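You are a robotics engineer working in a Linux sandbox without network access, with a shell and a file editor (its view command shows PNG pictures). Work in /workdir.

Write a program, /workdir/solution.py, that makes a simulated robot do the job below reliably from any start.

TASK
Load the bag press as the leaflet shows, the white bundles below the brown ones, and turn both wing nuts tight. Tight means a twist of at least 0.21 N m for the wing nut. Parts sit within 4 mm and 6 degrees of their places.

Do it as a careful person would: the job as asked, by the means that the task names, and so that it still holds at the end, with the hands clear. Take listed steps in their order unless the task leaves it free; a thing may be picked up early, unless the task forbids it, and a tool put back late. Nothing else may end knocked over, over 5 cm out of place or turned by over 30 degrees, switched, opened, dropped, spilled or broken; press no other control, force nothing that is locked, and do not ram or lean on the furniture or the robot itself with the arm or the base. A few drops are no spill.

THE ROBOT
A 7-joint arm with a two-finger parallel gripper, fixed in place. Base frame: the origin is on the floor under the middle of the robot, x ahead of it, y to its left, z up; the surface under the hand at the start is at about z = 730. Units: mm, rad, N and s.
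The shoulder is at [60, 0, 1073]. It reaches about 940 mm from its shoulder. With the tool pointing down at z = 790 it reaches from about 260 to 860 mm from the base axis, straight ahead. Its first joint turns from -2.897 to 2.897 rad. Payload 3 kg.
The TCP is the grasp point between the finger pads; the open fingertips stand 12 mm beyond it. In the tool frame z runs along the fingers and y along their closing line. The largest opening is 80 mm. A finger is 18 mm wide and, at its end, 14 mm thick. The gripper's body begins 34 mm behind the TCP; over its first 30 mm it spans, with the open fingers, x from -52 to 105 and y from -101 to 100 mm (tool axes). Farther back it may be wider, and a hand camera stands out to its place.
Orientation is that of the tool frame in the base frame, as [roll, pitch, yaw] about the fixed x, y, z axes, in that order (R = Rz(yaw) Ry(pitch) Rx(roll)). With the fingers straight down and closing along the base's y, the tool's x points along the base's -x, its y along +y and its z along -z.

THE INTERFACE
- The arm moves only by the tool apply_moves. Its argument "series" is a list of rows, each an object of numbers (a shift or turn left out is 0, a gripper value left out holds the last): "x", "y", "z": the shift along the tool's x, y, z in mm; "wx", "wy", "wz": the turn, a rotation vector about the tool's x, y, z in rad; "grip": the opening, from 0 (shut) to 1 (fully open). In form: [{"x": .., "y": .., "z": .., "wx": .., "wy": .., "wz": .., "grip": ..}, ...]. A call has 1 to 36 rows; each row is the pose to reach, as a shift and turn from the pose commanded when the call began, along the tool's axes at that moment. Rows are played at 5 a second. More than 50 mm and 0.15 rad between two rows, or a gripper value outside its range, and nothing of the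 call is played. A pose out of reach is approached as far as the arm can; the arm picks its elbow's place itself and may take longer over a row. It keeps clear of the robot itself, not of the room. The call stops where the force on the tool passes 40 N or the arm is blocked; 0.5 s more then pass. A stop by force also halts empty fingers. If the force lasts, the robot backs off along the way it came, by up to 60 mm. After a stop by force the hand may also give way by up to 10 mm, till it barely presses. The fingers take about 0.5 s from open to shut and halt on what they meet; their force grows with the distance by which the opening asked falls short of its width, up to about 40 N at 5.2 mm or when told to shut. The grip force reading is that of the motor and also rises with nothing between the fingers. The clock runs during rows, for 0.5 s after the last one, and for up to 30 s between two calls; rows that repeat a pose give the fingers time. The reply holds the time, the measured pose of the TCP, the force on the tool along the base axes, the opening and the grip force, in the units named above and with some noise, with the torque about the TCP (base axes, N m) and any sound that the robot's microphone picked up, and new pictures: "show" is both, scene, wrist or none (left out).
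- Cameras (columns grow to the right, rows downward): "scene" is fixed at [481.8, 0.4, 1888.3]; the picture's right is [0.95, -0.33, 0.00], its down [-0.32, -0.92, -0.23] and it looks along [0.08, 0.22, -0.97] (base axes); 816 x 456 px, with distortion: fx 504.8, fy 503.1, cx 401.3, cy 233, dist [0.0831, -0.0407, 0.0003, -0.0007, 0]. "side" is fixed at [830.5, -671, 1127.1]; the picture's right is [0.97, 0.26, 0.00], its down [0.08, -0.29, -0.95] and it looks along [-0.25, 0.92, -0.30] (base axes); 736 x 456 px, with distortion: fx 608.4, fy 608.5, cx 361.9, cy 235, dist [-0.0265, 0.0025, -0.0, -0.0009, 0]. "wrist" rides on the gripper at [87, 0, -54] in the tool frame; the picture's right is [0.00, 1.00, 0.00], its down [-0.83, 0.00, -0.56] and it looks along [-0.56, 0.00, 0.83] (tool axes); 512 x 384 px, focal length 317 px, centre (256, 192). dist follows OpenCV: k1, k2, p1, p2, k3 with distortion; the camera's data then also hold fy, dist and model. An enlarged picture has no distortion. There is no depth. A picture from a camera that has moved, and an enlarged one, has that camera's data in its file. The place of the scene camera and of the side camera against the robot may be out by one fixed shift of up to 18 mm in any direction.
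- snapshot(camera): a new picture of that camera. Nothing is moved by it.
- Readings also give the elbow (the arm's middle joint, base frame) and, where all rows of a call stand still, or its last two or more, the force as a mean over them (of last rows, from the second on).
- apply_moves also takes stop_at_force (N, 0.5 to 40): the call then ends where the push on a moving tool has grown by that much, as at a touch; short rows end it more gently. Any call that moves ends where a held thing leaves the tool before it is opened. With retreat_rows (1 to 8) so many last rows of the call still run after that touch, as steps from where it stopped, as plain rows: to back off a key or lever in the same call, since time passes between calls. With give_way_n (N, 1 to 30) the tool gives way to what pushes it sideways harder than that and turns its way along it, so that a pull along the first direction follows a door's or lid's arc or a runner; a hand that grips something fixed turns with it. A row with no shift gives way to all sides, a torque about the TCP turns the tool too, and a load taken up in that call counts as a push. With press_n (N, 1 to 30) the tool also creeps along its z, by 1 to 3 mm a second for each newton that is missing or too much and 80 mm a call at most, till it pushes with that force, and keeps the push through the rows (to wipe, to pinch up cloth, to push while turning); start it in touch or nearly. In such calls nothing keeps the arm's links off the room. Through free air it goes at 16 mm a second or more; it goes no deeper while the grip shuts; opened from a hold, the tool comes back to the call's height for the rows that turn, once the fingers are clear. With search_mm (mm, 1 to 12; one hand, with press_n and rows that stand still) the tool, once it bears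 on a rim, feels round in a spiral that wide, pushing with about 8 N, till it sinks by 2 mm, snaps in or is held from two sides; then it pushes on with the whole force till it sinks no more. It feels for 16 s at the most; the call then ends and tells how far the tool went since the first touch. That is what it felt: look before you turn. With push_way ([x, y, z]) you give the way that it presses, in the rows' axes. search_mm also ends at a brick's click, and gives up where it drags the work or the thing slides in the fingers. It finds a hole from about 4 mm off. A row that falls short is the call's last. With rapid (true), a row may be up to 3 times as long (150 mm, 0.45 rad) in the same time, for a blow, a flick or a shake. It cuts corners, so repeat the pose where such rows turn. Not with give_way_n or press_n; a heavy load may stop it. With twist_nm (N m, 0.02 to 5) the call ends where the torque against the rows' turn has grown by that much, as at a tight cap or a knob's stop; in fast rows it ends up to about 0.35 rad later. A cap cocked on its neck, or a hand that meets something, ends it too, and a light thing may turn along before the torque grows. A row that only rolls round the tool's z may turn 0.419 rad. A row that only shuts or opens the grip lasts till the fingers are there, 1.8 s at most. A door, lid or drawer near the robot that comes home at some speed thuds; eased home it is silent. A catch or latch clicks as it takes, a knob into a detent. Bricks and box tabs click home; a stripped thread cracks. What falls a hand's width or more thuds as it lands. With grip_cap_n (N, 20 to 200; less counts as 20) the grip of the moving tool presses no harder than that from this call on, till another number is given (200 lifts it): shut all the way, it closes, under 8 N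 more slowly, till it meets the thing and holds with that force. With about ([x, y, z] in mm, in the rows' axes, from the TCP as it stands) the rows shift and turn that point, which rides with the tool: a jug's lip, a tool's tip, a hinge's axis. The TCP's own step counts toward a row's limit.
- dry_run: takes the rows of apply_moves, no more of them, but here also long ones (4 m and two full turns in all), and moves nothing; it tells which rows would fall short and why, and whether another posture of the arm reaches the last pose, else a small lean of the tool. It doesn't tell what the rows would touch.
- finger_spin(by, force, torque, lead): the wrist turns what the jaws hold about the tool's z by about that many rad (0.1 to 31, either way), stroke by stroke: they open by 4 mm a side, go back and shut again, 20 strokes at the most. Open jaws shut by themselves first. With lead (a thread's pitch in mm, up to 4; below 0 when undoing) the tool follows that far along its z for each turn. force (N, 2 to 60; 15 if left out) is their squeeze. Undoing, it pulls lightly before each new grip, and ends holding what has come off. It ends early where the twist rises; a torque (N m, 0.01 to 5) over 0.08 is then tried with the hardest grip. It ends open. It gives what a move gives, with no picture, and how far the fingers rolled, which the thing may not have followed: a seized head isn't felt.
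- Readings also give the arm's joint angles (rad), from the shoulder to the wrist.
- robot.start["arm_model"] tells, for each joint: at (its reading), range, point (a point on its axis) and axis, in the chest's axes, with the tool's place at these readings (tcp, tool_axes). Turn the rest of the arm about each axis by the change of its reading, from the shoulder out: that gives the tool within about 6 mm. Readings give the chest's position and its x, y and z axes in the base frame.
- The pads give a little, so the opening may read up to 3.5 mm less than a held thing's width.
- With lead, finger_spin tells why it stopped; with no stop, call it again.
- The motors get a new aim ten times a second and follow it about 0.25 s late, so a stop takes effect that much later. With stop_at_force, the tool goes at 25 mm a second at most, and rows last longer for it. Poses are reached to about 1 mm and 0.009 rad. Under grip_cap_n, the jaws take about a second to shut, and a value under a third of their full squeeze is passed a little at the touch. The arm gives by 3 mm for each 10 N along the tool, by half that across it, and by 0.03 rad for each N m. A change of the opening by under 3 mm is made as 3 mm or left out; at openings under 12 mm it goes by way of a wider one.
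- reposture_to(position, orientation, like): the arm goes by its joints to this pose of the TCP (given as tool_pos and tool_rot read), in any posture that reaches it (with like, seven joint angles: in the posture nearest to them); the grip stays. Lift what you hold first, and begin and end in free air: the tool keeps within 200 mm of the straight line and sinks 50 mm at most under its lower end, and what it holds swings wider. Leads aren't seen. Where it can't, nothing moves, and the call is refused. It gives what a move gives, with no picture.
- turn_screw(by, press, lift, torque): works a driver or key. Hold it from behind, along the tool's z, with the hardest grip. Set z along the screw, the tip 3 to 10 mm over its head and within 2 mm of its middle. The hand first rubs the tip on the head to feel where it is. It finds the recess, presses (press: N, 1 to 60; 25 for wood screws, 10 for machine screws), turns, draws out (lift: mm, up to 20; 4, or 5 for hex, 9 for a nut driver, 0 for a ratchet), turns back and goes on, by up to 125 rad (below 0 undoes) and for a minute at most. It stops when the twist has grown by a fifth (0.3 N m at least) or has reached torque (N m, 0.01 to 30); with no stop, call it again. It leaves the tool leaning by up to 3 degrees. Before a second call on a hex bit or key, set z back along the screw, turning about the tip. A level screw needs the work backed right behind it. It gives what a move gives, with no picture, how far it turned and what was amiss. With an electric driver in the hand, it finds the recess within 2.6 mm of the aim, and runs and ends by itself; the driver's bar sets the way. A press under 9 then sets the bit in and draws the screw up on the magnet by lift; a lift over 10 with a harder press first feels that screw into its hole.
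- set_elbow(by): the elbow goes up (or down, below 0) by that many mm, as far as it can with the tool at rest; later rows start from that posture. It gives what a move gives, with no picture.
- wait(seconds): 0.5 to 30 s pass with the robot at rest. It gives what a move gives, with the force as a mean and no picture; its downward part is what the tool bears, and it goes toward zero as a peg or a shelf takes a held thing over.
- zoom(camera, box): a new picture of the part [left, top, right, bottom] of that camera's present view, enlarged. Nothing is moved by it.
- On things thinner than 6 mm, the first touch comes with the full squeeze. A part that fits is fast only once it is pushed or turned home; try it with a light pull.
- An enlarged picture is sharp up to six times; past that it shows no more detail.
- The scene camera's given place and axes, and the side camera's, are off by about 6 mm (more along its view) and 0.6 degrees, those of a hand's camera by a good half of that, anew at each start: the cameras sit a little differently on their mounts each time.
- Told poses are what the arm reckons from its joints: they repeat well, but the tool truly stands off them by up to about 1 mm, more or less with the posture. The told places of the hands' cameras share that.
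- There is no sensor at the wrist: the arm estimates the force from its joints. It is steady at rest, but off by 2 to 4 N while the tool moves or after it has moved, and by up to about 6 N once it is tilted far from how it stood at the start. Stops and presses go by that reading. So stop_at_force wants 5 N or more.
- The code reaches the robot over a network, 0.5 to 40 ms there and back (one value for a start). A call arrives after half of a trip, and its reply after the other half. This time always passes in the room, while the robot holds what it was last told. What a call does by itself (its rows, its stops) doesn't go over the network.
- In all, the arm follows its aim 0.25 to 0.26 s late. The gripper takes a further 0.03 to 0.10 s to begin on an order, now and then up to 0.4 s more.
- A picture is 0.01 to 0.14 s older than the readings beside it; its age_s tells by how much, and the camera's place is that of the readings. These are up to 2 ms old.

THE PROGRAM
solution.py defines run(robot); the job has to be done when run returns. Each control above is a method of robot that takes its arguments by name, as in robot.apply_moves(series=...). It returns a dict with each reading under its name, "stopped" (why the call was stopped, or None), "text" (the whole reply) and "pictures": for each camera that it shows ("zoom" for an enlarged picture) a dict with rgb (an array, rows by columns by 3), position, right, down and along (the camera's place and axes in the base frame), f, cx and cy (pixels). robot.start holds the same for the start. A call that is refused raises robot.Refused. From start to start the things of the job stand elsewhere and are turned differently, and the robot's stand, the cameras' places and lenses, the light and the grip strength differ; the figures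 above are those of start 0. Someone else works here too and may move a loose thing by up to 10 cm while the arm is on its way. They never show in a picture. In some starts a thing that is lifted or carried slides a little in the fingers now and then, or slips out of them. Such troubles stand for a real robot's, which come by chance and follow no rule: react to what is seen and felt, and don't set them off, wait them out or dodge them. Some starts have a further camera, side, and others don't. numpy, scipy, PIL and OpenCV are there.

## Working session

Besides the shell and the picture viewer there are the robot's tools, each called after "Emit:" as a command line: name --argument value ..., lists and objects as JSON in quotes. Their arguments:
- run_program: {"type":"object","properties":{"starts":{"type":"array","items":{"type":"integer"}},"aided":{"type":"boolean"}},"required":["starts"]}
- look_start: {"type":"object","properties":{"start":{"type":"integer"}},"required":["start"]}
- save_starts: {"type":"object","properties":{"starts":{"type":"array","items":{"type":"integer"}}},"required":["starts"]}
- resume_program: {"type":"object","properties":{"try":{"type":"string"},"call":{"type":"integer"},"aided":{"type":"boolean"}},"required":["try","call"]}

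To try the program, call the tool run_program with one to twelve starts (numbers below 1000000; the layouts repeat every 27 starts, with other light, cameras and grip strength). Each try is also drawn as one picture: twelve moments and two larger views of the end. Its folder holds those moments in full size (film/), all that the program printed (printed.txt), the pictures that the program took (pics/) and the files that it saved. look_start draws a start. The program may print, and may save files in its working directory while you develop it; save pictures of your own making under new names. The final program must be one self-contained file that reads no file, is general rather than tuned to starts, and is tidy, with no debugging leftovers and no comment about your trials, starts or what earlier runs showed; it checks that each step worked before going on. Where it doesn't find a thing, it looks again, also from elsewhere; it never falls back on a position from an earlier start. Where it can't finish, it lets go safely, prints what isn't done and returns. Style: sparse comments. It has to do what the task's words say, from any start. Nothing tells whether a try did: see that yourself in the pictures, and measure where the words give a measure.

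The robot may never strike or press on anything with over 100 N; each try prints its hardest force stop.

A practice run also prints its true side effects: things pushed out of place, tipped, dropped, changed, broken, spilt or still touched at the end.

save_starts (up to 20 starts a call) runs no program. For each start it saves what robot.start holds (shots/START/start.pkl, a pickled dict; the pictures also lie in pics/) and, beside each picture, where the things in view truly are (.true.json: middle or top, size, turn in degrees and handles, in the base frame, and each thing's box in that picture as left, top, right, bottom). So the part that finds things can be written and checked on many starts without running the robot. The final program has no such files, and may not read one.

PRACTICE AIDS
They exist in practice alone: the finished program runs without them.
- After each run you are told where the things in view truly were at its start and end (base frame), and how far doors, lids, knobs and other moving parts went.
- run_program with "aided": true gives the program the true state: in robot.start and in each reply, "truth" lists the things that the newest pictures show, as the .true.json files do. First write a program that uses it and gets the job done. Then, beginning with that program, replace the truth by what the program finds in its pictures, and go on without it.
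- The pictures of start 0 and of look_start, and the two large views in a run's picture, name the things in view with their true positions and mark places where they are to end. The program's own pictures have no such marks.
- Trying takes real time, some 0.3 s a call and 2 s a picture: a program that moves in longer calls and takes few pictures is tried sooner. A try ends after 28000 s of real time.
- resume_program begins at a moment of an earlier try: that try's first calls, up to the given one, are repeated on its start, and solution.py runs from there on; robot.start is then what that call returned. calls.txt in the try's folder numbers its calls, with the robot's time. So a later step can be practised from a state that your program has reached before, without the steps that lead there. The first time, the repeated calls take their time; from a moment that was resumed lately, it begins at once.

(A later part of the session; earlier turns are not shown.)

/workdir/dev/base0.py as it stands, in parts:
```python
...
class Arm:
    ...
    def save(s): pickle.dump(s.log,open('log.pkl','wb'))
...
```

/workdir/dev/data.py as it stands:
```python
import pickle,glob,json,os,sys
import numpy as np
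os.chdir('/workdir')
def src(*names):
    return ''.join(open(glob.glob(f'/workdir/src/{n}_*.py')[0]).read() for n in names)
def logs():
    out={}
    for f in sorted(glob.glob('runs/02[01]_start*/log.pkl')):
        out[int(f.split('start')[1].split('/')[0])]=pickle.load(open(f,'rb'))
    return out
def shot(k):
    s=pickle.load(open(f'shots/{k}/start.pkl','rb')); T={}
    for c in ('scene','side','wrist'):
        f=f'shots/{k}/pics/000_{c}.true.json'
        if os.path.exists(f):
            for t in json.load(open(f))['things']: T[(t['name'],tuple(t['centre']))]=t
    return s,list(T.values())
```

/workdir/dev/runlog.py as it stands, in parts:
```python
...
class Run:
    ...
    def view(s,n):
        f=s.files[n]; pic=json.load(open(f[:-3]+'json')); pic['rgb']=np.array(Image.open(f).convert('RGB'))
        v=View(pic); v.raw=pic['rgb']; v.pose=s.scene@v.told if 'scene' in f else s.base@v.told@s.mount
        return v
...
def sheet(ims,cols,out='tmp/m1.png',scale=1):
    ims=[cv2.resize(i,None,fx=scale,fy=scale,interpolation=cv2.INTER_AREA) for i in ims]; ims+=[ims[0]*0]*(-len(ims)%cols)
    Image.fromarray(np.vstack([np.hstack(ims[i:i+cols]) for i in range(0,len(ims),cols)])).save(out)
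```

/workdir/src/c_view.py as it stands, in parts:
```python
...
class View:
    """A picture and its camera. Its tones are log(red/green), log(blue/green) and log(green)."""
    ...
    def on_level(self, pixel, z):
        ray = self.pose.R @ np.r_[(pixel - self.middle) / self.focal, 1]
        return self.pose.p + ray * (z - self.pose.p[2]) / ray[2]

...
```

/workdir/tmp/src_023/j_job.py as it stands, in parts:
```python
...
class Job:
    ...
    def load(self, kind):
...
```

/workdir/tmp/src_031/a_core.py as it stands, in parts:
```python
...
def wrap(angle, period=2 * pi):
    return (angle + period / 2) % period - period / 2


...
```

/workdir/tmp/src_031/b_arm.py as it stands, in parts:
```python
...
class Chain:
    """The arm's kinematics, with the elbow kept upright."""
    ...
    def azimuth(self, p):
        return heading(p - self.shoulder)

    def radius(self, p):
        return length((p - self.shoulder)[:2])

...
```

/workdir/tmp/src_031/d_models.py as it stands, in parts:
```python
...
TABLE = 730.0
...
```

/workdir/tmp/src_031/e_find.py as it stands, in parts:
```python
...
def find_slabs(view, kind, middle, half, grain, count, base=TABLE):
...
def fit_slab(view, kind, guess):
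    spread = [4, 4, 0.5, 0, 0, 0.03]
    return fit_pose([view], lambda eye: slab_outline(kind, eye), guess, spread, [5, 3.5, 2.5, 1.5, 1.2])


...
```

```bash
cd /workdir; dev/lg 033_start34 | head -90; ls runs/033_start34 runs/033_start34/film
```

```text
> get_bearings #0
= read_scene . leaflet<838.2 85.7 730.0 -87.3>0.98 white bundle<486.0 247.7 730.0 0.2>0.98 brown bundle<455.4 329.1 730.0 0.5>0.94 brown bundle<512.5 169.7 730.0 -1.1>0.9
= adjust [[0 .] [0 .]] 12 -> 0.15 <553.3 -54.4 730.0 90.5> <1.3 -0.0 -1.1 0.1/0.2/0.1> <0.0 0.0 0.0 0.0>
= adjust [[0 .] [0 .] [-1 .] [-1 .] +6] 12 -> 0.71 <551.1 -52.6 730.1 91.9> <-4.1 -2.7 -0.1 -0.3/1.2/-0.4> <-0.6 0.8 0.1 0.0>
= adjust [[0 .] [0 .] [-1 .] [-1 .] +6] 3 -> 0.27 <550.3 -52.6 730.0 91.5> <-4.5 -2.9 -0.4 0.3/1.1/-0.5> <-0.6 0.8 0.1 0.0>
= adjust [[0 .] [0 .] [-1 .] [-1 .] +6] 2 -> 0.30 <550.0 -52.3 730.0 91.3> <-5.0 -2.7 -0.1 0.4/1.0/-0.4> <-0.6 0.8 0.1 0.0>
= slabs_in . [550.0, -52.3, 730.0] -> [beam<668.7 -12.6 730.0 87.0>0.90]
= slabs_in . [550.0, -52.3, 730.0] -> [white bundle<401.8 -45.4 730.0 95.6>0.72 brown bundle<485.5 159.7 730.0 -3.7>0.67]
= register . [[[568.5, -46.1, 730.0] [550.0, -52.3, 730.0]] [[687.4, -7.7, 730.0] [668.7, -12.6, 730.0]] [[428.8, -39.2, 730.0] [401.8, -45.4, 730.0]] [[512.5, 169.7, 730
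= read_scene . leaflet<816.2 73.7 730.0 -86.3>0.97 brown bundle<487.7 164.0 730.0 -1.9>0.90 brown bundle<427.7 321.6 730.0 0.4>0.90 board<489.5 -337.4 730.0 1.5>0.88 boar
> lay_slab white bundle #39
> measure_slab white bundle<405.5 -48.6 730.0 98.0>0.85 #39
= slabs_in . [405.5, -48.6, 730.0] -> [white bundle<401.6 -46.5 730.0 95.6>0.73 rest<481.5 -257.3 730.0 1.3>0.87 board<486.0 -338.6 730.0 -0.3>0.73]
< measure_slab white bundle<401.6 -46.5 730.0 95.6>0.73
> pick white bundle<401.6 -46.5 730.0 95.6>0.73 G<403.6 -66.4 743.5 h95.6/0.0>68 #42
= settle <403.6 -66.4 785.5 h95.6/0.0> <403.7 -66.2 785.8 h95.7/0.0>
> check white bundle<401.6 -46.5 730.0 95.6>0.73 #44
fit <1.6 1.5 -0.1 0.3> 0.68
> take white bundle<401.6 -46.5 730.0 95.6>0.73 G<403.6 -66.4 743.5 h95.6/0.0>68 #45
= lower 743.50 8 -> True <404.1 -66.0 742.9 h95.7/0.0> F [2.4, 0.1, 1.8] T -0.05 op 68.00 
= grip 0 -> 48.10 <403.3 -65.7 742.9 h95.7/0.0> F [-0.2, -0.8, 2.6] T 0.09 op 48.10 
> hold_over [<550.0 -52.3 744.0 91.3> <550.0 -52.3 744.0 -88.7>] 4 #48
= settle <550.5 -71.6 888.9 h91.3/0.0> <550.7 -71.3 888.8 h91.2/0.1>
< hold_over <550.5 -71.6 756.9 h91.3/0.0>
= lower 754.93 8 -> False <551.4 -71.4 756.8 h91.2/0.1> F [-0.3, 0.6, 4.7] T -0.03 op 48.30 8: the force on the tool chang
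= grip 68 -> 68.20 <551.4 -71.4 756.8 h91.2/0.1> F [0.5, 0.3, 2.5] T -0.05 op 68.20 
> slab_laid white bundle #53
. fit_stud 0.72
= stud_tip -1 1.59 -> [553.0, -159.9, 872.0]
. fit_stud 0.27
= stud_tip 1 1.59
= find_bed <546.2 -73.4 730.0 97.5>
. fit_stud 0.04
= stud_tip -1 1.70
. fit_stud 0.29
= stud_tip 1 1.70
= find_bed <543.7 -54.7 730.0 97.6>
!! find_studs the studs aren't to be seen
> lay_slab white bundle #70
> measure_slab white bundle<459.9 242.3 730.0 1.1>0.68 #70
= slabs_in . [459.9, 242.3, 730.0] -> [white bundle<460.3 237.8 730.0 0.7>0.71 brown bundle<486.3 162.7 730.0 176.6>0.60 rest<642.0 257.3 730.0 84.3>0.89]
< measure_slab white bundle<460.3 237.8 730.0 0.7>0.71
> pick white bundle<460.3 237.8 730.0 0.7>0.71 G<500.2 238.3 743.5 h-179.3/0.0>62 #73
= settle <500.2 238.3 785.5 h-179.3/0.0> <499.9 238.4 785.8 h-179.3/-0.1>
> check white bundle<460.3 237.8 730.0 0.7>0.71 #75
fit <-2.1 -1.5 -0.1 0.4> 0.65
> take white bundle<460.3 237.8 730.0 0.7>0.71 G<500.2 238.3 743.5 h-179.3/0.0>62 #76
= lower 743.50 8 -> True <499.9 238.2 743.4 h-179.3/-0.1> F [1.0, 0.2, 2.4] T -0.03 op 61.90 
= grip 0 -> 48.30 <499.9 238.3 743.6 h-179.3/-0.1> F [1.0, 0.1, 2.5] T -0.03 op 48.30 
> hold_over [<543.7 -54.7 744.0 97.6> <543.7 -54.7 744.0 -82.4>] 4 #79
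= settle <548.9 -94.1 889.6 h97.5/-0.1> <548.8 -94.0 889.2 h97.4/0.0>
< hold_over <548.9 -94.1 757.6 h97.5/-0.1>
= lower 755.63 8 -> False <548.6 -94.5 772.8 h97.4/0.0> F [0.6, 1.4, 0.6] T 0.04 op 48.30 7: the force on the tool chang
!! lay_slab the white bundle doesn't go down
> recover #83
> set_down <500.2 238.3 743.5 h-179.3/0.0> #83
= lower 743.50 7 -> True <499.7 238.3 743.8 h-179.1/0.0> F [-0.6, 0.2, 1.9] T 0.03 op 48.30 
= grip 62.30 -> 62.20 <499.7 238.3 743.9 h-179.6/0.0> F [0.1, 0.4, 1.7] T -0.02 op 62.20 
< set_down white bundle<460.0 238.0 730.4 0.5/0.1/0.2>1.00
= grip 80 -> 80.10 <499.8 238.5 924.8 h-179.6/0.0> F [-0.5, -2.1, 0.4] T -0.01 op 80.10 
> slab_laid white bundle #91
. fit_stud 0.68
= stud_tip -1 1.70 -> [553.2, -160.1, 872.0]
. fit_stud 0.65
= stud_tip 1 1.70 -> [524.9, 54.0, 872.0]
= find_studs <539.0 -53.0 730.0 97.5>
= top_slab white bundle -> white bundle<549.6 -52.0 743.9 90.9>0.79
< slab_laid False
> lay_slab white bundle #100
> pick white bundle<549.6 -52.0 745.0 90.9>1.00 G<550.1 -82.0 758.5 h90.9/0.0>68 #100
= settle <550.1 -82.0 800.5 h90.9/0.0> <549.7 -81.9 800.4 h90.9/0.0>
> check white bundle<549.6 -52.0 745.0 90.9>1.00 #104
fit <2.2 1.1 -0.1 0.4> 0.61
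> take white bundle<549.6 -52.0 745.0 90.9>1.00 G<550.1 -82.0 758.5 h90.9/0.0>68 #105
= lower 758.53 8 -> True <550.0 -82.1 758.8 h90.9/0.0> F [-1.6, 2.0, 2.4] T -0.02 op 67.80 
= grip 0 -> 48.30 <549.9 -82.1 758.7 h90.9/0.0> F [-1.7, 1.8, 2.3] T -0.02 op 48.30 
> hold_over [<539.0 -53.0 744.0 97.5> <539.0 -53.0 744.0 -82.5>] 4 #108
= settle <542.9 -82.9 889.7 h97.5/0.0> <542.9 -83.0 889.3 h97.6/0.0>
< hold_over <542.9 -82.9 757.7 h97.5/0.0>
= lower 755.70 8 -> False <542.9 -82.9 758.4 h97.6/-0.0> F [1.5, -0.1, 1.9] T 0.02 op 48.30 8: the force on the tool chang
= grip 68 -> 68.20 <542.9 -82.9 758.4 h97.6/0.0> F [1.5, 0.0, 2.4] T 0.02 op 68.20 
> slab_laid white bundle #117
. fit_stud 0.75
= stud_tip -1 1.70 -> [553.2, -160.1, 872.0]
. fit_stud 0.70
= stud_tip 1 1.70 -> [525.0, 54.2, 872.0]
= find_studs <539.1 -53.0 730.0 97.5>
= top_slab white bundle -> white bundle<537.0 -52.1 743.9 97.2>0.82
< slab_laid True
> lay_slab board #124
runs/033_start34:
calls.txt
film
film.png
log.txt
pics
printed.txt
solution.py

runs/033_start34/film:
00_0s.png
01_25s.png
02_50s.png
03_98s.png
04_125s.png
05_161s.png
06_201s.png
07_253s.png
08_312s.png
09_432s.png
10_535s.png
11_634s.png
```

```bash
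cd /workdir; dev/lg 033_start42 | head -30 ; ls runs/033_start42/pics | head
```

```text
> get_bearings #0
= read_scene . leaflet<617.5 530.9 730.0 -46.1>0.99 brown bundle<209.5 428.3 730.0 44.9>0.94 white bundle<143.1 473.5 730.0 39.8>0.93 board<594.3 254.7 730.0 56.5>0.93 br
= read_scene . leaflet<617.5 530.9 730.0 -46.1>0.99 brown bundle<209.7 428.2 730.0 45.2>0.94 brown bundle<43.4 570.3 730.0 156.5>0.92 board<594.3 254.7 730.0 56.5>0.92 be
= read_scene . leaflet<617.5 530.9 730.0 -46.1>0.99 brown bundle<209.9 428.0 730.0 45.5>0.95 white bundle<143.1 473.5 730.0 39.8>0.93 brown bundle<43.4 570.3 730.0 156.5>
!! get_bearings the press isn't to be found
> recover #24
= grip 80 -> 80.10 <303.1 384.1 1020.0 h-122.6/0.2> F [0.1, -1.7, 0.3] T -0.09 op 80.10 
> get_bearings #25
= read_scene . leaflet<617.5 530.9 730.0 -46.1>1.00 brown bundle<209.7 428.3 730.0 45.1>0.94 white bundle<143.1 473.5 730.0 39.8>0.93 brown bundle<43.4 570.3 730.0 156.5>
= read_scene . leaflet<617.5 530.9 730.0 -46.1>0.99 brown bundle<209.9 428.1 730.0 45.5>0.94 white bundle<143.1 473.6 730.0 39.8>0.93 brown bundle<43.4 570.3 730.0 156.6>
= read_scene . leaflet<617.5 530.9 730.0 -46.1>0.99 brown bundle<209.9 428.1 730.0 45.4>0.94 white bundle<371.7 176.0 730.0 108.5>0.93 white bundle<143.1 473.5 730.0 39.9
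!! get_bearings the press isn't to be found
> recover #51
= grip 80 -> 80.10 <303.7 384.4 1020.2 h-122.3/-0.2> F [-0.1, -1.7, -1.0] T 0.00 op 80.10 
> get_bearings #52
= read_scene . leaflet<617.5 530.9 730.0 -46.1>0.99 brown bundle<209.9 428.0 730.0 45.4>0.94 white bundle<143.1 473.6 730.0 39.8>0.93 brown bundle<43.4 570.3 730.0 156.5>
= read_scene . leaflet<617.5 530.9 730.0 -46.1>0.99 brown bundle<209.9 428.1 730.0 45.4>0.94 white bundle<142.8 473.8 730.0 41.2>0.93 bed<303.4 384.4 730.0 44.3>0.92 boar
= read_scene . leaflet<617.5 530.9 730.0 -46.1>0.99 brown bundle<209.7 428.1 730.0 45.2>0.95 white bundle<143.1 473.5 730.0 39.9>0.93 board<594.3 254.7 730.0 56.5>0.92 br
!! get_bearings the press isn't to be found
> recover #78
= grip 80 -> 80.10 <303.3 384.6 1019.7 h-122.3/0.3> F [-1.1, -0.7, -0.9] T -0.06 op 80.10 
> get_bearings #79
= read_scene . leaflet<617.5 530.9 730.0 -46.1>0.99 brown bundle<209.9 428.0 730.0 45.5>0.95 brown bundle<43.4 570.3 730.0 156.5>0.93 white bundle<143.1 473.5 730.0 39.9>
= read_scene . leaflet<617.5 530.9 730.0 -46.1>0.99 brown bundle<209.9 428.1 730.0 45.4>0.94 white bundle<142.9 473.8 730.0 41.1>0.93 board<594.3 254.7 730.0 56.6>0.92 br
= read_scene . leaflet<617.5 530.9 730.0 -46.1>0.99 brown bundle<209.9 428.0 730.0 45.5>0.94 white bundle<143.1 473.6 730.0 39.9>0.93 brown bundle<43.5 570.3 730.0 156.5>
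!! get_bearings the press isn't to be found
> recover #105
= grip 80 -> 80.10 <303.3 384.1 1020.1 h-122.2/-0.0> F [0.1, -0.4, -0.4] T -0.02 op 80.10 
> get_bearings #106
= read_scene . leaflet<617.5 530.9 730.0 -46.1>0.99 brown bundle<209.8 428.0 730.0 45.4>0.95 white bundle<143.1 473.5 730.0 39.8>0.93 brown bundle<43.5 570.3 730.0 156.5>
000_scene.json
000_scene.png
000_side.json
000_side.png
000_wrist.json
000_wrist.png
003_scene.json
003_scene.png
010_wrist.json
010_wrist.png
```

```bash
cd /workdir; cat > tmp/a.py <<'E'
exec(open('dev/runlog.py').read())
r=Run('033_start34')
ks=list(r.files)[:16]
print([(k,r.files[k].split('/')[-1]) for k in ks])
ims=[cv2.resize(r.view(k).raw,(384,288),interpolation=cv2.INTER_AREA) for k in ks]
sheet(ims,4)
E
python3 tmp/a.py; head -60 runs/033_start34/calls.txt | cut -c1-150; cat runs/033_start34/printed.txt | head
```

```text
[(4, '005_scene.png'), (9, '011_wrist.png'), (11, '014_wrist.png'), (15, '019_wrist.png'), (18, '022_zoom.png'), (20, '025_zoom.png'), (24, '029_zoom.png'), (26, '032_zoom.png'), (31, '038_zoom.png'), (33, '040_zoom.png'), (37, '045_zoom.png'), (39, '047_zoom.png'), (42, '051_wrist.png'), (45, '055_wrist.png'), (56, '069_zoom.png'), (59, '072_zoom.png')]
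1 3.0 s apply_moves
2 5.7 s apply_moves
3 6.7 s reposture_to
4 6.7 s snapshot
5 19.0 s apply_moves
6 20.3 s reposture_to
7 22.6 s apply_moves
8 23.9 s reposture_to
9 23.9 s snapshot
10 25.1 s apply_moves
11 25.1 s snapshot
12 28.3 s apply_moves
13 31.2 s apply_moves
14 32.1 s reposture_to
15 32.2 s snapshot
16 35.1 s apply_moves
17 36.2 s reposture_to
18 36.2 s zoom
19 37.3 s apply_moves
20 37.3 s zoom
21 38.2 s apply_moves
22 40.4 s apply_moves
23 41.4 s reposture_to
24 41.4 s zoom
25 42.5 s apply_moves
26 42.5 s zoom
27 43.5 s apply_moves
28 46.6 s apply_moves
29 49.5 s apply_moves
30 50.7 s reposture_to
31 50.7 s zoom
32 51.8 s apply_moves
33 51.8 s zoom
34 52.7 s apply_moves
35 54.5 s apply_moves
36 55.4 s reposture_to
37 55.4 s zoom
38 56.6 s apply_moves
39 56.6 s zoom
40 71.2 s apply_moves
41 73.0 s apply_moves
42 73.0 s snapshot
43 76.4 s apply_moves
44 77.9 s apply_moves
45 77.9 s snapshot
46 80.3 s apply_moves
47 82.2 s apply_moves
48 83.9 s apply_moves
49 85.5 s apply_moves
50 86.4 s apply_moves
51 92.6 s apply_moves
52 93.7 s apply_moves
53 95.4 s apply_moves
54 97.0 s apply_moves
55 97.8 s reposture_to
56 97.8 s zoom
57 99.8 s apply_moves
58 100.8 s reposture_to
59 100.8 s zoom
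60 102.1 s apply_moves
Stopped at layer 2 (board): the board doesn't go down. Not done: layer 2 (board), layer 3 (white bundle), layer 4 (board), layer 5 (brown bundle), layer 6 (board), layer 7 (brown bundle), layer 8 (beam), washer 1, washer 2, wing nut 1, wing nut 2, tightening the wing nuts.
calls 442 troubles: find_studs the studs aren't to be seen | lay_slab the white bundle doesn't go down | lay_slab the board doesn't go down | lay_slab the board doesn't go down | lay_slab the board doesn't go down | lay_slab the board doesn't go down | lay_slab the board doesn't go down | lay_slab the board doesn't go down | lay_slab the board doesn't go down | lay_slab the board doesn't go down
```

View /workdir/tmp/m1.png

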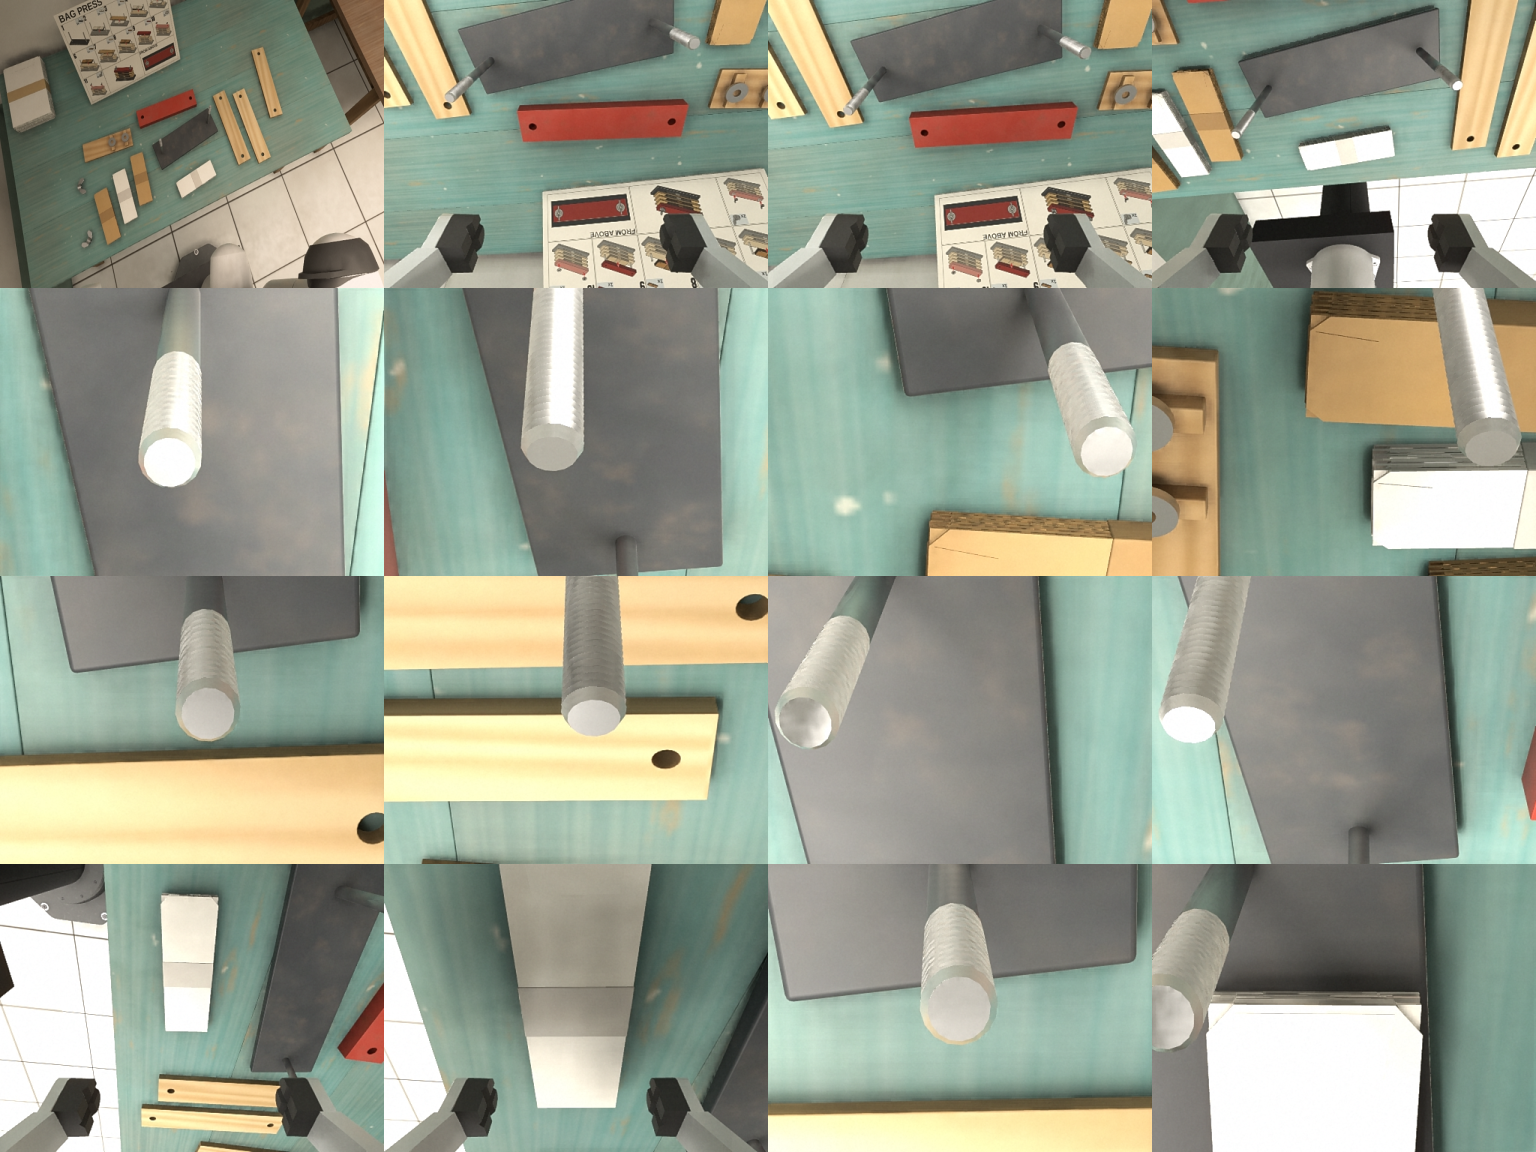

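```bash
cd /workdir; cat > tmp/a.py <<'E'
exec(open('dev/runlog.py').read())
def V(f):
    pic=json.load(open(f[:-3]+'json')); pic['rgb']=np.array(Image.open(f).convert('RGB')); v=View(pic); v.raw=pic['rgb']; return v
v=V('runs/033_start34/pics/005_scene.png')
mid=v.on_level(v.middle,TABLE)
for t in find_slabs(v,'bed',mid,900,3,3): print(t.pose.p,math.degrees(t.pose.yaw),t.score, math.degrees(fit_slab(v,'bed',t.pose)[0].yaw))
v=V('runs/033_start34/pics/011_wrist.png')
for t in find_slabs(v,'bed',np.array([568,-46,730.]),300,2,3): print(t.pose.p,math.degrees(t.pose.yaw),t.score)
a=V('runs/033_start42/pics/003_scene.png').raw; b=V('runs/033_start42/pics/010_wrist.png').raw
Image.fromarray(np.hstack([a,cv2.resize(b,(608,456))])).save('tmp/m1.png')
E
python3 tmp/a.py; dev/lg 033_start41 | head -120
```

```text
[565.17 -47.32 730.  ] 96.00000267144338 0.9030991792678833 96.87329076108063
[1174.17  429.68  730.  ] 21.00000058437824 0.49510717391967773 21.000468268874613
[1153.17  477.68  730.  ] 33.000000918308665 0.483085036277771 32.95016915223559
[556. -56. 730.] 90.00000250447816 0.5844194293022156
> get_bearings #0
= read_scene . leaflet<599.7 706.0 730.0 -47.9>0.98 white bundle<349.5 369.7 730.0 116.9>0.95 brown bundle<93.2 660.8 730.0 72.4>0.93 white bundle<177.7 591.6 730.0 46.2>
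= adjust [[0 .] [0 .]] 12 -> 0.27 <463.4 443.7 730.0 131.5> <-0.2 0.6 -0.0 0.0/0.0/-0.0> <0.0 0.0 0.0 0.0>
= adjust [[0 .] [0 .] [-1 .] [-1 .] +6] 12 -> 0.68 <463.2 443.2 730.0 127.2> <-0.3 -0.4 -1.5 2.8/-1.1/-0.6> <-0.5 -0.8 0.1 0.0>
= adjust [[0 .] [0 .] [-1 .] [-1 .] +6] 3 -> 0.29 <462.8 443.1 730.0 127.3> <-0.9 -1.7 -1.7 2.6/-0.9/-0.8> <-0.5 -0.8 0.1 0.0>
= adjust [[0 .] [0 .] [-1 .] [-1 .] +6] 2 -> 0.30 <462.9 443.0 730.0 127.3> <-1.0 -1.5 -2.3 2.6/-0.9/-0.8> <-0.5 -0.8 0.1 0.0>
= slabs_in . [462.9, 443.0, 730.0] -> [board<687.9 377.1 730.0 41.4>0.88 beam<474.8 719.3 730.0 131.5>0.57 rest<322.0 703.2 730.0 120.9>0.63]
= slabs_in . [462.9, 443.0, 730.0] -> [white bundle<349.0 349.1 730.0 113.6>0.88 brown bundle<256.4 532.9 730.0 45.0>0.64]
= register . [[[449.9, 463.4, 730.0] [462.9, 443.0, 730.0]] [[676.0, 412.4, 730.0] [687.9, 377.1, 730.0]] [[295.0, 720.5, 730.0] [322.0, 703.2, 730.0]] [[349.5, 369.7, 73
= read_scene . leaflet<621.7 680.0 730.0 -50.9>0.99 white bundle<355.3 350.4 730.0 114.0>0.95 white bundle<192.5 582.4 730.0 43.5>0.92 brown bundle<110.6 656.5 730.0 69.6
> lay_slab white bundle #38
> measure_slab white bundle<355.3 350.4 730.0 114.0>0.95 #38
= slabs_in . [355.3, 350.4, 730.0] -> [white bundle<363.2 346.7 730.0 113.6>0.71 brown bundle<265.0 534.2 730.0 45.3>0.88]
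< measure_slab white bundle<363.2 346.7 730.0 113.6>0.71
> pick white bundle<363.2 346.7 730.0 113.6>0.71 G<355.2 365.0 743.5 h-66.4/0.0>68 #43
= settle <355.2 365.0 785.5 h-66.4/0.0> <355.1 365.3 785.7 h-66.3/-0.1>
> check white bundle<363.2 346.7 730.0 113.6>0.71 #50
fit <-2.3 1.3 -0.1 0.0> 0.73
> take white bundle<363.2 346.7 730.0 113.6>0.71 G<355.2 365.0 743.5 h-66.4/0.0>68 #51
= lower 743.50 8 -> True <355.2 364.2 743.3 h-66.3/-0.1> F [0.8, 1.1, -0.9] T 0.15 op 68.00 
= grip 0 -> 47.40 <355.0 364.3 743.3 h-66.8/-0.1> F [0.0, 0.9, -0.8] T 0.04 op 47.40 
> hold_over [<462.9 443.0 744.0 127.3> <462.9 443.0 744.0 -52.7>] 4 #54
= settle <451.2 458.5 889.3 h-53.1/-0.1> <451.3 458.5 889.7 h-53.2/-0.1>
< hold_over <451.2 458.5 757.3 h-53.1/-0.1>
= lower 755.32 8 -> False <451.2 458.5 757.8 h-53.1/0.3> F [0.2, 1.4, 0.0] T 0.08 op 47.40 8: the force on the tool chang
= grip 68 -> 68.50 <451.3 458.5 757.7 h-53.1/0.3> F [0.2, 1.5, -0.3] T 0.10 op 68.50 
> slab_laid white bundle #64
. fit_stud 0.79
= stud_tip -1 5.36 -> [525.2, 356.6, 872.0]
. fit_stud 0.79
= stud_tip 1 5.36 -> [404.0, 533.0, 872.0]
= find_studs <464.6 444.8 730.0 124.5>
= top_slab white bundle -> white bundle<468.3 445.1 743.9 124.6>0.75
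< slab_laid False
> lay_slab white bundle #71
> pick white bundle<468.3 445.1 745.0 124.6>1.00 G<479.7 428.7 758.5 h124.6/0.0>68 #71
= settle <479.7 428.7 800.5 h124.6/0.0> <479.7 428.9 800.1 h124.2/-0.2>
> check white bundle<468.3 445.1 745.0 124.6>1.00 #79
fit <2.0 -1.5 -0.1 -2.4> 0.57
> take white bundle<468.3 445.1 745.0 124.6>1.00 G<479.7 428.7 758.5 h124.6/0.0>68 #80
= lower 758.52 8 -> True <479.6 428.6 758.7 h124.2/-0.2> F [0.9, 1.5, 0.5] T 0.17 op 68.00 
= grip 0 -> 48.50 <479.6 428.6 758.7 h124.2/-0.2> F [0.9, 1.5, 0.5] T 0.15 op 48.50 
> hold_over [<464.6 444.8 744.0 124.5> <464.6 444.8 744.0 -55.5>] 4 #83
= settle <475.9 428.3 889.7 h124.1/-0.2> <475.6 428.0 889.4 h124.2/-0.2>
< hold_over <475.9 428.3 757.7 h124.1/-0.2>
= lower 755.70 8 -> False <475.6 429.3 766.0 h124.3/-0.2> F [1.3, 2.7, -1.9] T 0.00 op 47.10 7: the force on the tool chang
!! lay_slab the white bundle doesn't go down
> recover #86
> set_down <479.7 428.7 758.5 h124.6/0.0> #86
STOP #87 stopped in row 2: the held thing left the tool; the commanded pose is now the measured one
!! set_down the white bundle slipped out
= grip 80 -> 79.60 <475.5 428.5 924.9 h124.3/-0.4> F [-1.2, 2.3, 0.6] T -0.05 op 79.60 
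> slab_laid white bundle #89
. fit_stud 0.78
= stud_tip -1 2.17 -> [521.6, 354.2, 872.0]
. fit_stud 0.79
= stud_tip 1 2.17 -> [399.2, 532.0, 872.0]
= find_studs <460.4 443.1 730.0 124.6>
= top_slab white bundle -> white bundle<460.0 440.1 744.0 120.8>0.71
< slab_laid False
> lay_slab white bundle #95
> pick white bundle<460.0 440.1 745.0 120.8>1.00 G<470.2 423.0 758.5 h120.8/0.0>68 #95
= settle <470.2 423.0 800.5 h120.8/0.0> <470.4 423.2 800.3 h121.1/0.1>
> check white bundle<460.0 440.1 745.0 120.8>1.00 #101
fit <3.3 -0.1 -0.1 0.6> 0.66
> take white bundle<460.0 440.1 745.0 120.8>1.00 G<470.2 423.0 758.5 h120.8/0.0>68 #102
= lower 758.52 8 -> False <471.3 423.5 770.3 h121.0/0.1> F [-1.1, 1.6, -0.8] T 0.01 op 67.70 3: the force on the tool chang
!! take the hand met something over the white bundle
> recover #103
= grip 80 -> 79.60 <470.0 423.4 925.2 h121.0/-0.2> F [0.3, 0.9, -0.2] T 0.04 op 79.60 
> slab_laid white bundle #105
. fit_stud 0.76
= stud_tip -1 2.17 -> [521.2, 354.0, 872.0]
. fit_stud 0.73
= stud_tip 1 2.17 -> [399.3, 531.8, 872.0]
= find_studs <460.2 442.9 730.0 124.4>
= top_slab white bundle -> white bundle<459.4 440.0 743.9 120.2>0.76
< slab_laid False
> lay_slab white bundle #111
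> pick white bundle<459.4 440.0 745.0 120.2>1.00 G<469.5 422.7 758.5 h120.2/0.0>68 #111
= settle <469.5 422.7 800.5 h120.2/0.0> <469.6 423.1 800.7 h119.9/0.1>
> check white bundle<459.4 440.0 745.0 120.2>1.00 #117
fit <3.6 -0.2 -0.1 0.6> 0.67
!! check the white bundle isn't where it was
> recover #118
= grip 80 -> 79.60 <469.1 422.3 924.8 h120.2/-0.1> F [-3.5, 1.7, -0.6] T -0.01 op 79.60 
> slab_laid white bundle #120
. fit_stud 0.79
= stud_tip -1 2.17 -> [521.3, 354.2, 872.0]
. fit_stud 0.81
= stud_tip 1 2.17 -> [399.6, 531.7, 872.0]
= find_studs <460.4 442.9 730.0 124.4>
= top_slab white bundle -> white bundle<459.4 440.3 744.0 120.2>0.75
< slab_laid False
> lay_slab white bundle #126
> pick white bundle<459.4 440.3 745.0 120.2>1.00 G<469.5 423.0 758.5 h120.2/0.0>68 #126
= settle <469.5 423.0 800.5 h120.2/0.0> <469.3 422.9 800.5 h120.2/-0.2>
> check white bundle<459.4 440.3 745.0 120.2>1.00 #130
fit <3.4 -0.0 -0.1 0.6> 0.65
> take white bundle<459.4 440.3 745.0 120.2>1.00 G<469.5 423.0 758.5 h120.2/0.0>68 #131
= lower 758.52 8 -> False <470.0 423.4 771.3 h120.1/0.0> F [-2.4, 1.5, 0.7] T 0.17 op 67.50 3: the force on the tool chang
!! take the hand met something over the white bundle
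> recover #132
= grip 80 -> 79.60 <468.9 422.2 924.7 h120.1/0.0> F [-1.1, 2.0, -1.7] T 0.00 op 79.60 
> slab_laid white bundle #134
. fit_stud 0.74
= stud_tip -1 2.17 -> [521.2, 354.2, 872.0]
. fit_stud 0.83
= stud_tip 1 2.17 -> [400.3, 532.4, 872.0]
= find_studs <460.7 443.3 730.0 124.1>
= top_slab white bundle -> white bundle<459.6 440.3 744.0 120.1>0.73
< slab_laid False
> lay_slab white bundle #140
> pick white bundle<459.6 440.3 745.0 120.1>1.00 G<469.6 423.0 758.5 h120.1/0.0>68 #140
= settle <469.6 423.0 800.5 h120.1/0.0> <469.7 423.7 800.6 h120.3/0.0>
> check white bundle<459.6 440.3 745.0 120.1>1.00 #146
fit <3.5 0.1 -0.1 0.6> 0.66
> take white bundle<459.6 440.3 745.0 120.1>1.00 G<469.6 423.0 758.5 h120.1/0.0>68 #147
= lower 758.52 8 -> True <469.5 423.3 758.4 h120.3/0.0> F [-0.5, 0.3, -0.8] T 0.01 op 67.70 
= grip 0 -> 47.40 <469.5 423.3 758.5 h120.3/0.0> F [-0.4, 0.4, -1.0] T 0.00 op 47.40 
```

View /workdir/tmp/m1.png

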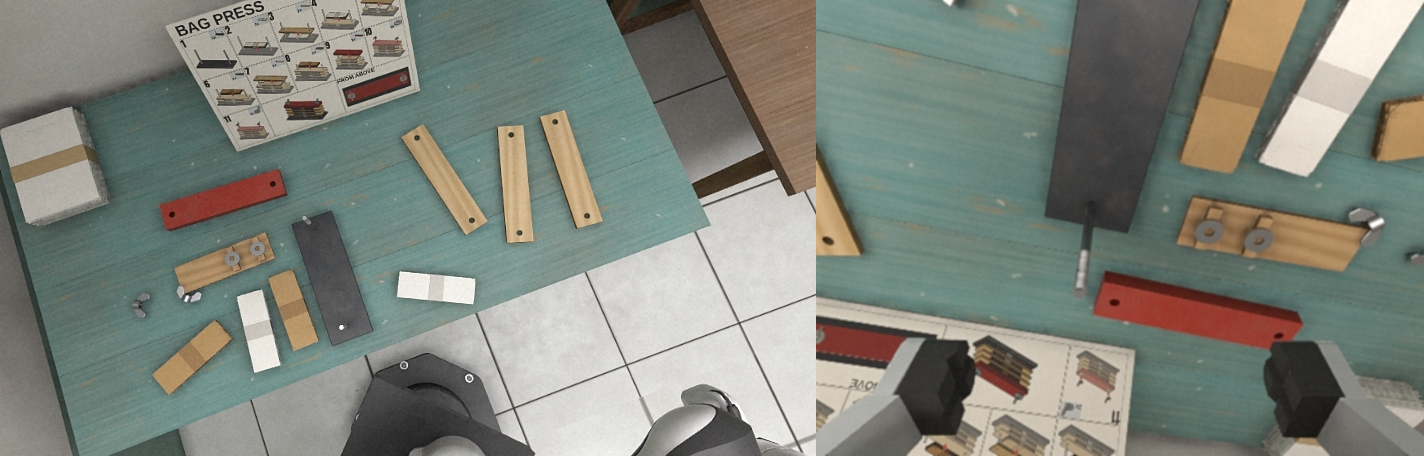

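```bash
cd /workdir; cat dev/data.py; cat dev/t_plan.py; ls shots; ls dev
```

```text
import pickle,glob,json,os,sys
import numpy as np
os.chdir('/workdir')
def src(*names):
    return ''.join(open(glob.glob(f'/workdir/src/{n}_*.py')[0]).read() for n in names)
def logs():
    out={}
    for f in sorted(glob.glob('runs/02[01]_start*/log.pkl')):
        out[int(f.split('start')[1].split('/')[0])]=pickle.load(open(f,'rb'))
    return out
def shot(k):
    s=pickle.load(open(f'shots/{k}/start.pkl','rb')); T={}
    for c in ('scene','side','wrist'):
        f=f'shots/{k}/pics/000_{c}.true.json'
        if os.path.exists(f):
            for t in json.load(open(f))['things']: T[(t['name'],tuple(t['centre']))]=t
    return s,list(T.values())
exec(open('/workdir/dev/data.py').read()); exec(src('a','b','c','d','e','f','g'))
import time
R_=pickle.load(open('tmp/rooms.pkl','rb'))
class Rb: pass
def setup(k):
    s,_=shot(k); r=Rb(); r.start=s; arm=Arm(r); room=Room()
    room.things=[Thing(n,Pose(p.copy(),R)) for n,p,R in R_[k]]
    b=room.of('bed')[0]; room.forget(b); room.bed=b.pose; room.mark_area(Plan(View(s['pictures']['scene']),room.bed.p,1000,TABLE,4))
    return room,Planner(arm,HandCamera(arm),room)
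def sim(k):
    room,plan=setup(k); msg=[]; t0=time.time()
    for kind in ORDER:
        slab=plan.first_of(kind)[0] if hasattr(plan,'first_of') else min(room.of(kind),key=lambda s:(not plan.slab_grasp(s,s),plan.chain.radius(s.pose.p)))
        for i in range(9):
            if plan.slab_grasp(slab,slab): break
            d=plan.drag(slab)
            if not d:
                g=plan.awkward_grasp(slab,slab)
                if not g: msg.append('FAIL '+kind); break
                room.forget(slab); held=Thing(kind,g.tool.inverse()@slab.pose)
                t=plan.setting_down(held,g.pitch,70,lambda l:plan.slab_grasp(l,None,least=3)); msg.append('awk%d/%d'%(held.pose.p[0],math.degrees(g.pitch))); break
            tool,sh=d
            slab.pose=slab.pose.shifted(sh[-1]); msg.append('%s:%d/%d'%(kind[:3],length(sh[-1]),round(math.degrees(math.asin(tool.R[2,0])))))
        room.forget(slab); room.parts.append(Thing(kind,frame(z=room.top())))
    for i in range(2):
        G=[(w,plan.washer_grasp(w)) for w in room.of('washer')]; G.sort(key=lambda g:g[1] is None); w,g=G[0]
        if not g: msg.append('FAIL washer')
        elif g.tool.p[2]>757 or g.pitch: msg.append('w%d/%d'%(g.tool.p[2],round(math.degrees(g.pitch))))
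        room.forget(w)
    for i in range(2):
        G=[(n,plan.raising_grasp(n,n),plan.loose_grasp(n)) for n in room.of('nut')]; G.sort(key=lambda g:(g[1] is None,g[2] is None)); n,g,l=G[0]
        msg.append('raise%d'%round(math.degrees(g.pitch)) if g else 'loose%d'%round(math.degrees(l.pitch)) if l else 'FAIL nut')
        room.forget(n)
    print(k,'%.0fs'%(time.time()-t0),' '.join(msg),flush=True)
if __name__=='__main__':
    from multiprocessing import Pool
    Pool(2).map(sim,[int(a) for a in sys.argv[1:]] or range(27),1)
0
1
10
11
12
13
14
15
16
17
18
19
2
20
21
22
23
24
25
26
27
28
29
3
4
5
6
7
8
9
base0.py
build.sh
data.py
e1.py
e10.py
e11.py
e12.py
e13.py
e14.py
e15.py
e2.py
e3.py
e4.py
e5.py
e6.py
e7.py
e8.py
e9.py
ed.py
lg
mont.py
runlog.py
s1.py
t_area.py
t_bun.py
t_cal.py
t_cal2.py
t_cal3.py
t_cal4.py
t_close.py
t_col.py
t_draw.py
t_find.py
t_ik.py
t_lay.py
t_link.py
t_met.py
t_nut0.py
t_nz.py
t_nz2.py
t_p2.py
t_p3.py
t_p4.py
t_p5.py
t_p6.py
t_p7.py
t_p8.py
t_plan.py
t_rooms.py
t_sh.py
t_stack.py
t_stud.py
t_top.py
trace.py
```

Emit:
save_starts --starts '[100,101,102,103,104,105,106,107,108,109,110,111,112,113,114,115,116,117,118,119]'

```text
shots/100: start.pkl, pics/000_scene.true.json, pics/000_wrist.true.json, pics/000_side.true.json
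shots/101: start.pkl, pics/000_scene.true.json, pics/000_wrist.true.json, pics/000_side.true.json
shots/102: start.pkl, pics/000_scene.true.json, pics/000_wrist.true.json, pics/000_side.true.json
shots/103: start.pkl, pics/000_scene.true.json, pics/000_wrist.true.json, pics/000_side.true.json
shots/104: start.pkl, pics/000_scene.true.json, pics/000_wrist.true.json, pics/000_side.true.json
shots/105: start.pkl, pics/000_scene.true.json, pics/000_wrist.true.json, pics/000_side.true.json
shots/106: start.pkl, pics/000_scene.true.json, pics/000_wrist.true.json, pics/000_side.true.json
shots/107: start.pkl, pics/000_scene.true.json, pics/000_wrist.true.json, pics/000_side.true.json
shots/108: start.pkl, pics/000_scene.true.json, pics/000_wrist.true.json, pics/000_side.true.json
shots/109: start.pkl, pics/000_scene.true.json, pics/000_wrist.true.json, pics/000_side.true.json
shots/110: start.pkl, pics/000_scene.true.json, pics/000_wrist.true.json, pics/000_side.true.json
shots/111: start.pkl, pics/000_scene.true.json, pics/000_wrist.true.json, pics/000_side.true.json
shots/112: start.pkl, pics/000_scene.true.json, pics/000_wrist.true.json, pics/000_side.true.json
shots/113: start.pkl, pics/000_scene.true.json, pics/000_wrist.true.json, pics/000_side.true.json
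shots/114: start.pkl, pics/000_scene.true.json, pics/000_wrist.true.json, pics/000_side.true.json
shots/115: start.pkl, pics/000_scene.true.json, pics/000_wrist.true.json, pics/000_side.true.json
shots/116: start.pkl, pics/000_scene.true.json, pics/000_wrist.true.json, pics/000_side.true.json
shots/117: start.pkl, pics/000_scene.true.json, pics/000_wrist.true.json, pics/000_side.true.json
shots/118: start.pkl, pics/000_scene.true.json, pics/000_wrist.true.json, pics/000_side.true.json
shots/119: start.pkl, pics/000_scene.true.json, pics/000_wrist.true.json, pics/000_side.true.json
```

```bash
cd /workdir; cat dev/t_rooms.py; cat > tmp/a.py <<'E'
exec(open('dev/runlog.py').read())
ks=sorted((int(k) for k in os.listdir('shots')),key=lambda k:(k%27,k))
for k in ks:
    s,T=shot(k); ch=Chain(s)
    b=[t for t in T if t['name']=='press bed']
    if not b: print(k%27,k,'no bed'); continue
    b=b[0]; p=np.array(b['centre'])
    nuts=[(round(ch.radius(np.array(t['centre']))),round(t['centre'][2]),round(t['tilt'])) for t in T if t['name']=='wing nut']
    print(k%27,k,p.round(),'r %.0f az %.0f rel %.0f'%(ch.radius(p),math.degrees(ch.azimuth(p)),wrap(b['yaw']-math.degrees(ch.azimuth(p))-90,180)),nuts,len(T))
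print(ch.low,ch.high)
E
python3 tmp/a.py
```

```text
exec(open('/workdir/dev/data.py').read()); exec(src('a','b','c','d','e'))
NAME={'press bed':'bed','white bag bundle':'white bundle','brown bag bundle':'brown bundle','press board':'board','press beam':'beam','wing nut':'nut','washer':'washer'}
out={}
for k in range(27):
    s,T=shot(k); things=[]
    for t in T:
        n=NAME.get(t['name']); P=np.array(t['centre'],float)
        if not n: continue
        R=Rotation.from_euler('ZY',[t['yaw'],t['tilt']],degrees=True).as_matrix()
        things.append((n,P-R[:,2]*(13 if n=='nut' else 2) if n in('nut','washer') else at_height(P,730),R))
    bed=[t for t in things if t[0]=='bed'][0]
    w=sorted([t[1] for t in things if t[0]=='washer'],key=lambda p:length(p-bed[1])); u=(w[0]-w[1])/55
    if length(u)>1.1: print(k,'washers apart')
    things.append(('rest',at_height(w[1]-20*u,730),yawed(heading(u))))
    v=View(s['pictures']['scene']); mid=v.on_level(v.middle,730)
    L=find_leaflet(v,mid); d=[]
    for kind in('board','beam','bed'):
        for f in find_slabs(v,kind,mid,900,3,3):
            e=min((t[1]-f.pose.p for t in things if t[0]==kind),key=length)
            if length(e)<50: d.append(e)
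    c=Chain(s)
    if L: things.append(('leaflet',L[0].pose.p+np.median(d,0),L[0].pose.R))
    print(k,len(L),len(d),round(math.degrees(c.azimuth(mid)-c.azimuth(bed[1]))),end=' | ')
    out[k]=things
pickle.dump(out,open('tmp/rooms.pkl','wb'))
print(np.round(c.points),np.round(c.tool.local(c.points[4:])))
0 0 [448. 343. 801.] r 518 az 41 rel 7 [(637, 739, 90), (858, 739, 90)] 14
0 27 [448. 343. 801.] r 518 az 41 rel 7 [(637, 739, 90), (858, 739, 90)] 14
0 108 [448. 343. 801.] r 518 az 41 rel 7 [(637, 739, 90), (858, 739, 90)] 13
1 1 [725. -12. 801.] r 665 az -1 rel 1 [(722, 739, 90), (793, 739, 90)] 13
1 28 [725. -12. 801.] r 665 az -1 rel 1 [(722, 739, 90), (793, 739, 90)] 13
1 109 [725. -12. 801.] r 665 az -1 rel 1 [(722, 739, 90), (793, 739, 90)] 13
2 2 [459. 467. 801.] r 614 az 49 rel -2 [(761, 739, 90), (845, 739, 90)] 13
2 29 [459. 467. 801.] r 614 az 49 rel -2 [(762, 739, 90), (845, 739, 90)] 13
2 110 [459. 467. 801.] r 614 az 49 rel -2 [(762, 739, 90), (845, 739, 90)] 13
3 3 [405. 423. 801.] r 546 az 51 rel -2 [(864, 739, 90), (863, 739, 90)] 13
3 111 [405. 423. 801.] r 546 az 51 rel -2 [(864, 739, 90), (862, 739, 90)] 13
4 4 [371. 371. 801.] r 484 az 50 rel -5 [(781, 739, 90), (596, 739, 90)] 13
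4 112 [371. 371. 801.] r 484 az 50 rel -5 [(781, 739, 90), (596, 739, 90)] 13
5 5 [490. 360. 801.] r 561 az 40 rel -16 [(735, 739, 90), (718, 739, 90)] 13
5 113 [490. 360. 801.] r 561 az 40 rel -16 [(735, 739, 90), (718, 739, 90)] 13
6 6 [511. 425. 801.] r 620 az 43 rel 7 [(738, 739, 90), (695, 739, 90)] 13
6 114 [511. 425. 801.] r 620 az 43 rel 7 [(738, 739, 90), (695, 739, 90)] 13
7 7 [543. -52. 801.] r 486 az -6 rel 13 [(625, 739, 90), (524, 739, 90)] 14
7 115 [543. -52. 801.] r 486 az -6 rel 13 [(625, 739, 90), (524, 739, 90)] 13
8 8 [403. 346. 801.] r 487 az 45 rel -8 [(630, 739, 90), (782, 739, 90)] 14
8 116 [403. 346. 801.] r 487 az 45 rel -8 [(630, 739, 90), (782, 739, 90)] 15
9 9 [449. 385. 801.] r 547 az 45 rel 5 [(737, 739, 90), (814, 739, 90)] 13
9 117 [449. 385. 801.] r 547 az 45 rel 5 [(737, 739, 90), (814, 739, 90)] 13
10 10 [488. 410. 801.] r 593 az 44 rel -3 [(722, 739, 90), (795, 739, 90)] 13
10 118 [488. 410. 801.] r 593 az 44 rel -3 [(722, 739, 90), (795, 739, 90)] 13
11 11 [676. -27. 801.] r 617 az -3 rel -3 [(675, 739, 90), (871, 739, 90)] 13
11 119 [676. -27. 801.] r 616 az -3 rel -3 [(674, 739, 90), (871, 739, 90)] 14
12 12 [535. 412. 801.] r 629 az 41 rel 5 [(655, 739, 90), (523, 739, 90)] 13
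13 13 [402. 498. 801.] r 604 az 56 rel -6 [(804, 739, 90), (631, 739, 90)] 14
14 14 [462. 444. 801.] r 599 az 48 rel -13 [(802, 739, 90), (791, 747, 90)] 13
15 15 [309. 385. 801.] r 459 az 57 rel 77 [(644, 739, 90), (715, 739, 90)] 14
16 16 [415. 333. 801.] r 487 az 43 rel 10 [(572, 739, 90), (743, 739, 90)] 14
17 17 [533. 398. 801.] r 618 az 40 rel 5 [(757, 740, 87), (813, 739, 90)] 13
18 18 [466. 382. 801.] r 557 az 43 rel 4 [(868, 739, 90), (784, 739, 90)] 14
19 19 [426. 294. 801.] r 469 az 39 rel 21 [(506, 739, 90), (695, 739, 90)] 15
19 100 [426. 294. 801.] r 469 az 39 rel 21 [(506, 739, 90), (695, 739, 90)] 14
20 20 [414. 337. 801.] r 489 az 44 rel 6 [(662, 747, 90), (703, 739, 90)] 14
20 101 [414. 337. 801.] r 489 az 44 rel 6 [(662, 747, 90), (703, 739, 90)] 14
21 21 [418. 404. 801.] r 540 az 48 rel 1 [(826, 739, 90), (748, 739, 90)] 13
21 102 [418. 404. 801.] r 540 az 48 rel 1 [(826, 739, 90), (748, 739, 90)] 13
22 22 [467. 381. 801.] r 558 az 43 rel -5 [(777, 739, 90), (607, 739, 126)] 13
22 103 [467. 381. 801.] r 557 az 43 rel -5 [(776, 739, 90), (608, 739, 126)] 14
23 23 [424. 443. 801.] r 573 az 51 rel -14 [(799, 739, 90), (656, 739, 90)] 14
23 104 [424. 443. 801.] r 573 az 51 rel -14 [(799, 739, 90), (656, 739, 90)] 14
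24 24 [552. 347. 801.] r 602 az 35 rel 14 [(804, 739, 90), (798, 739, 90)] 13
24 105 [552. 347. 801.] r 602 az 35 rel 14 [(804, 739, 90), (799, 739, 90)] 14
25 25 [529. 331. 801.] r 574 az 35 rel 5 [(826, 739, 90), (775, 739, 90)] 14
25 106 [529. 331. 801.] r 574 az 35 rel 5 [(826, 739, 90), (775, 739, 90)] 14
26 26 [455. 450. 801.] r 599 az 49 rel 1 [(881, 739, 90), (787, 739, 90)] 14
26 107 [456. 450. 801.] r 599 az 49 rel 1 [(881, 739, 90), (786, 739, 90)] 13
[-2.86 -1.73 -2.86  0.1  -2.86 -0.58 -3.65] [2.86 1.73 2.86 3.04 2.86 3.12 2.08]
```

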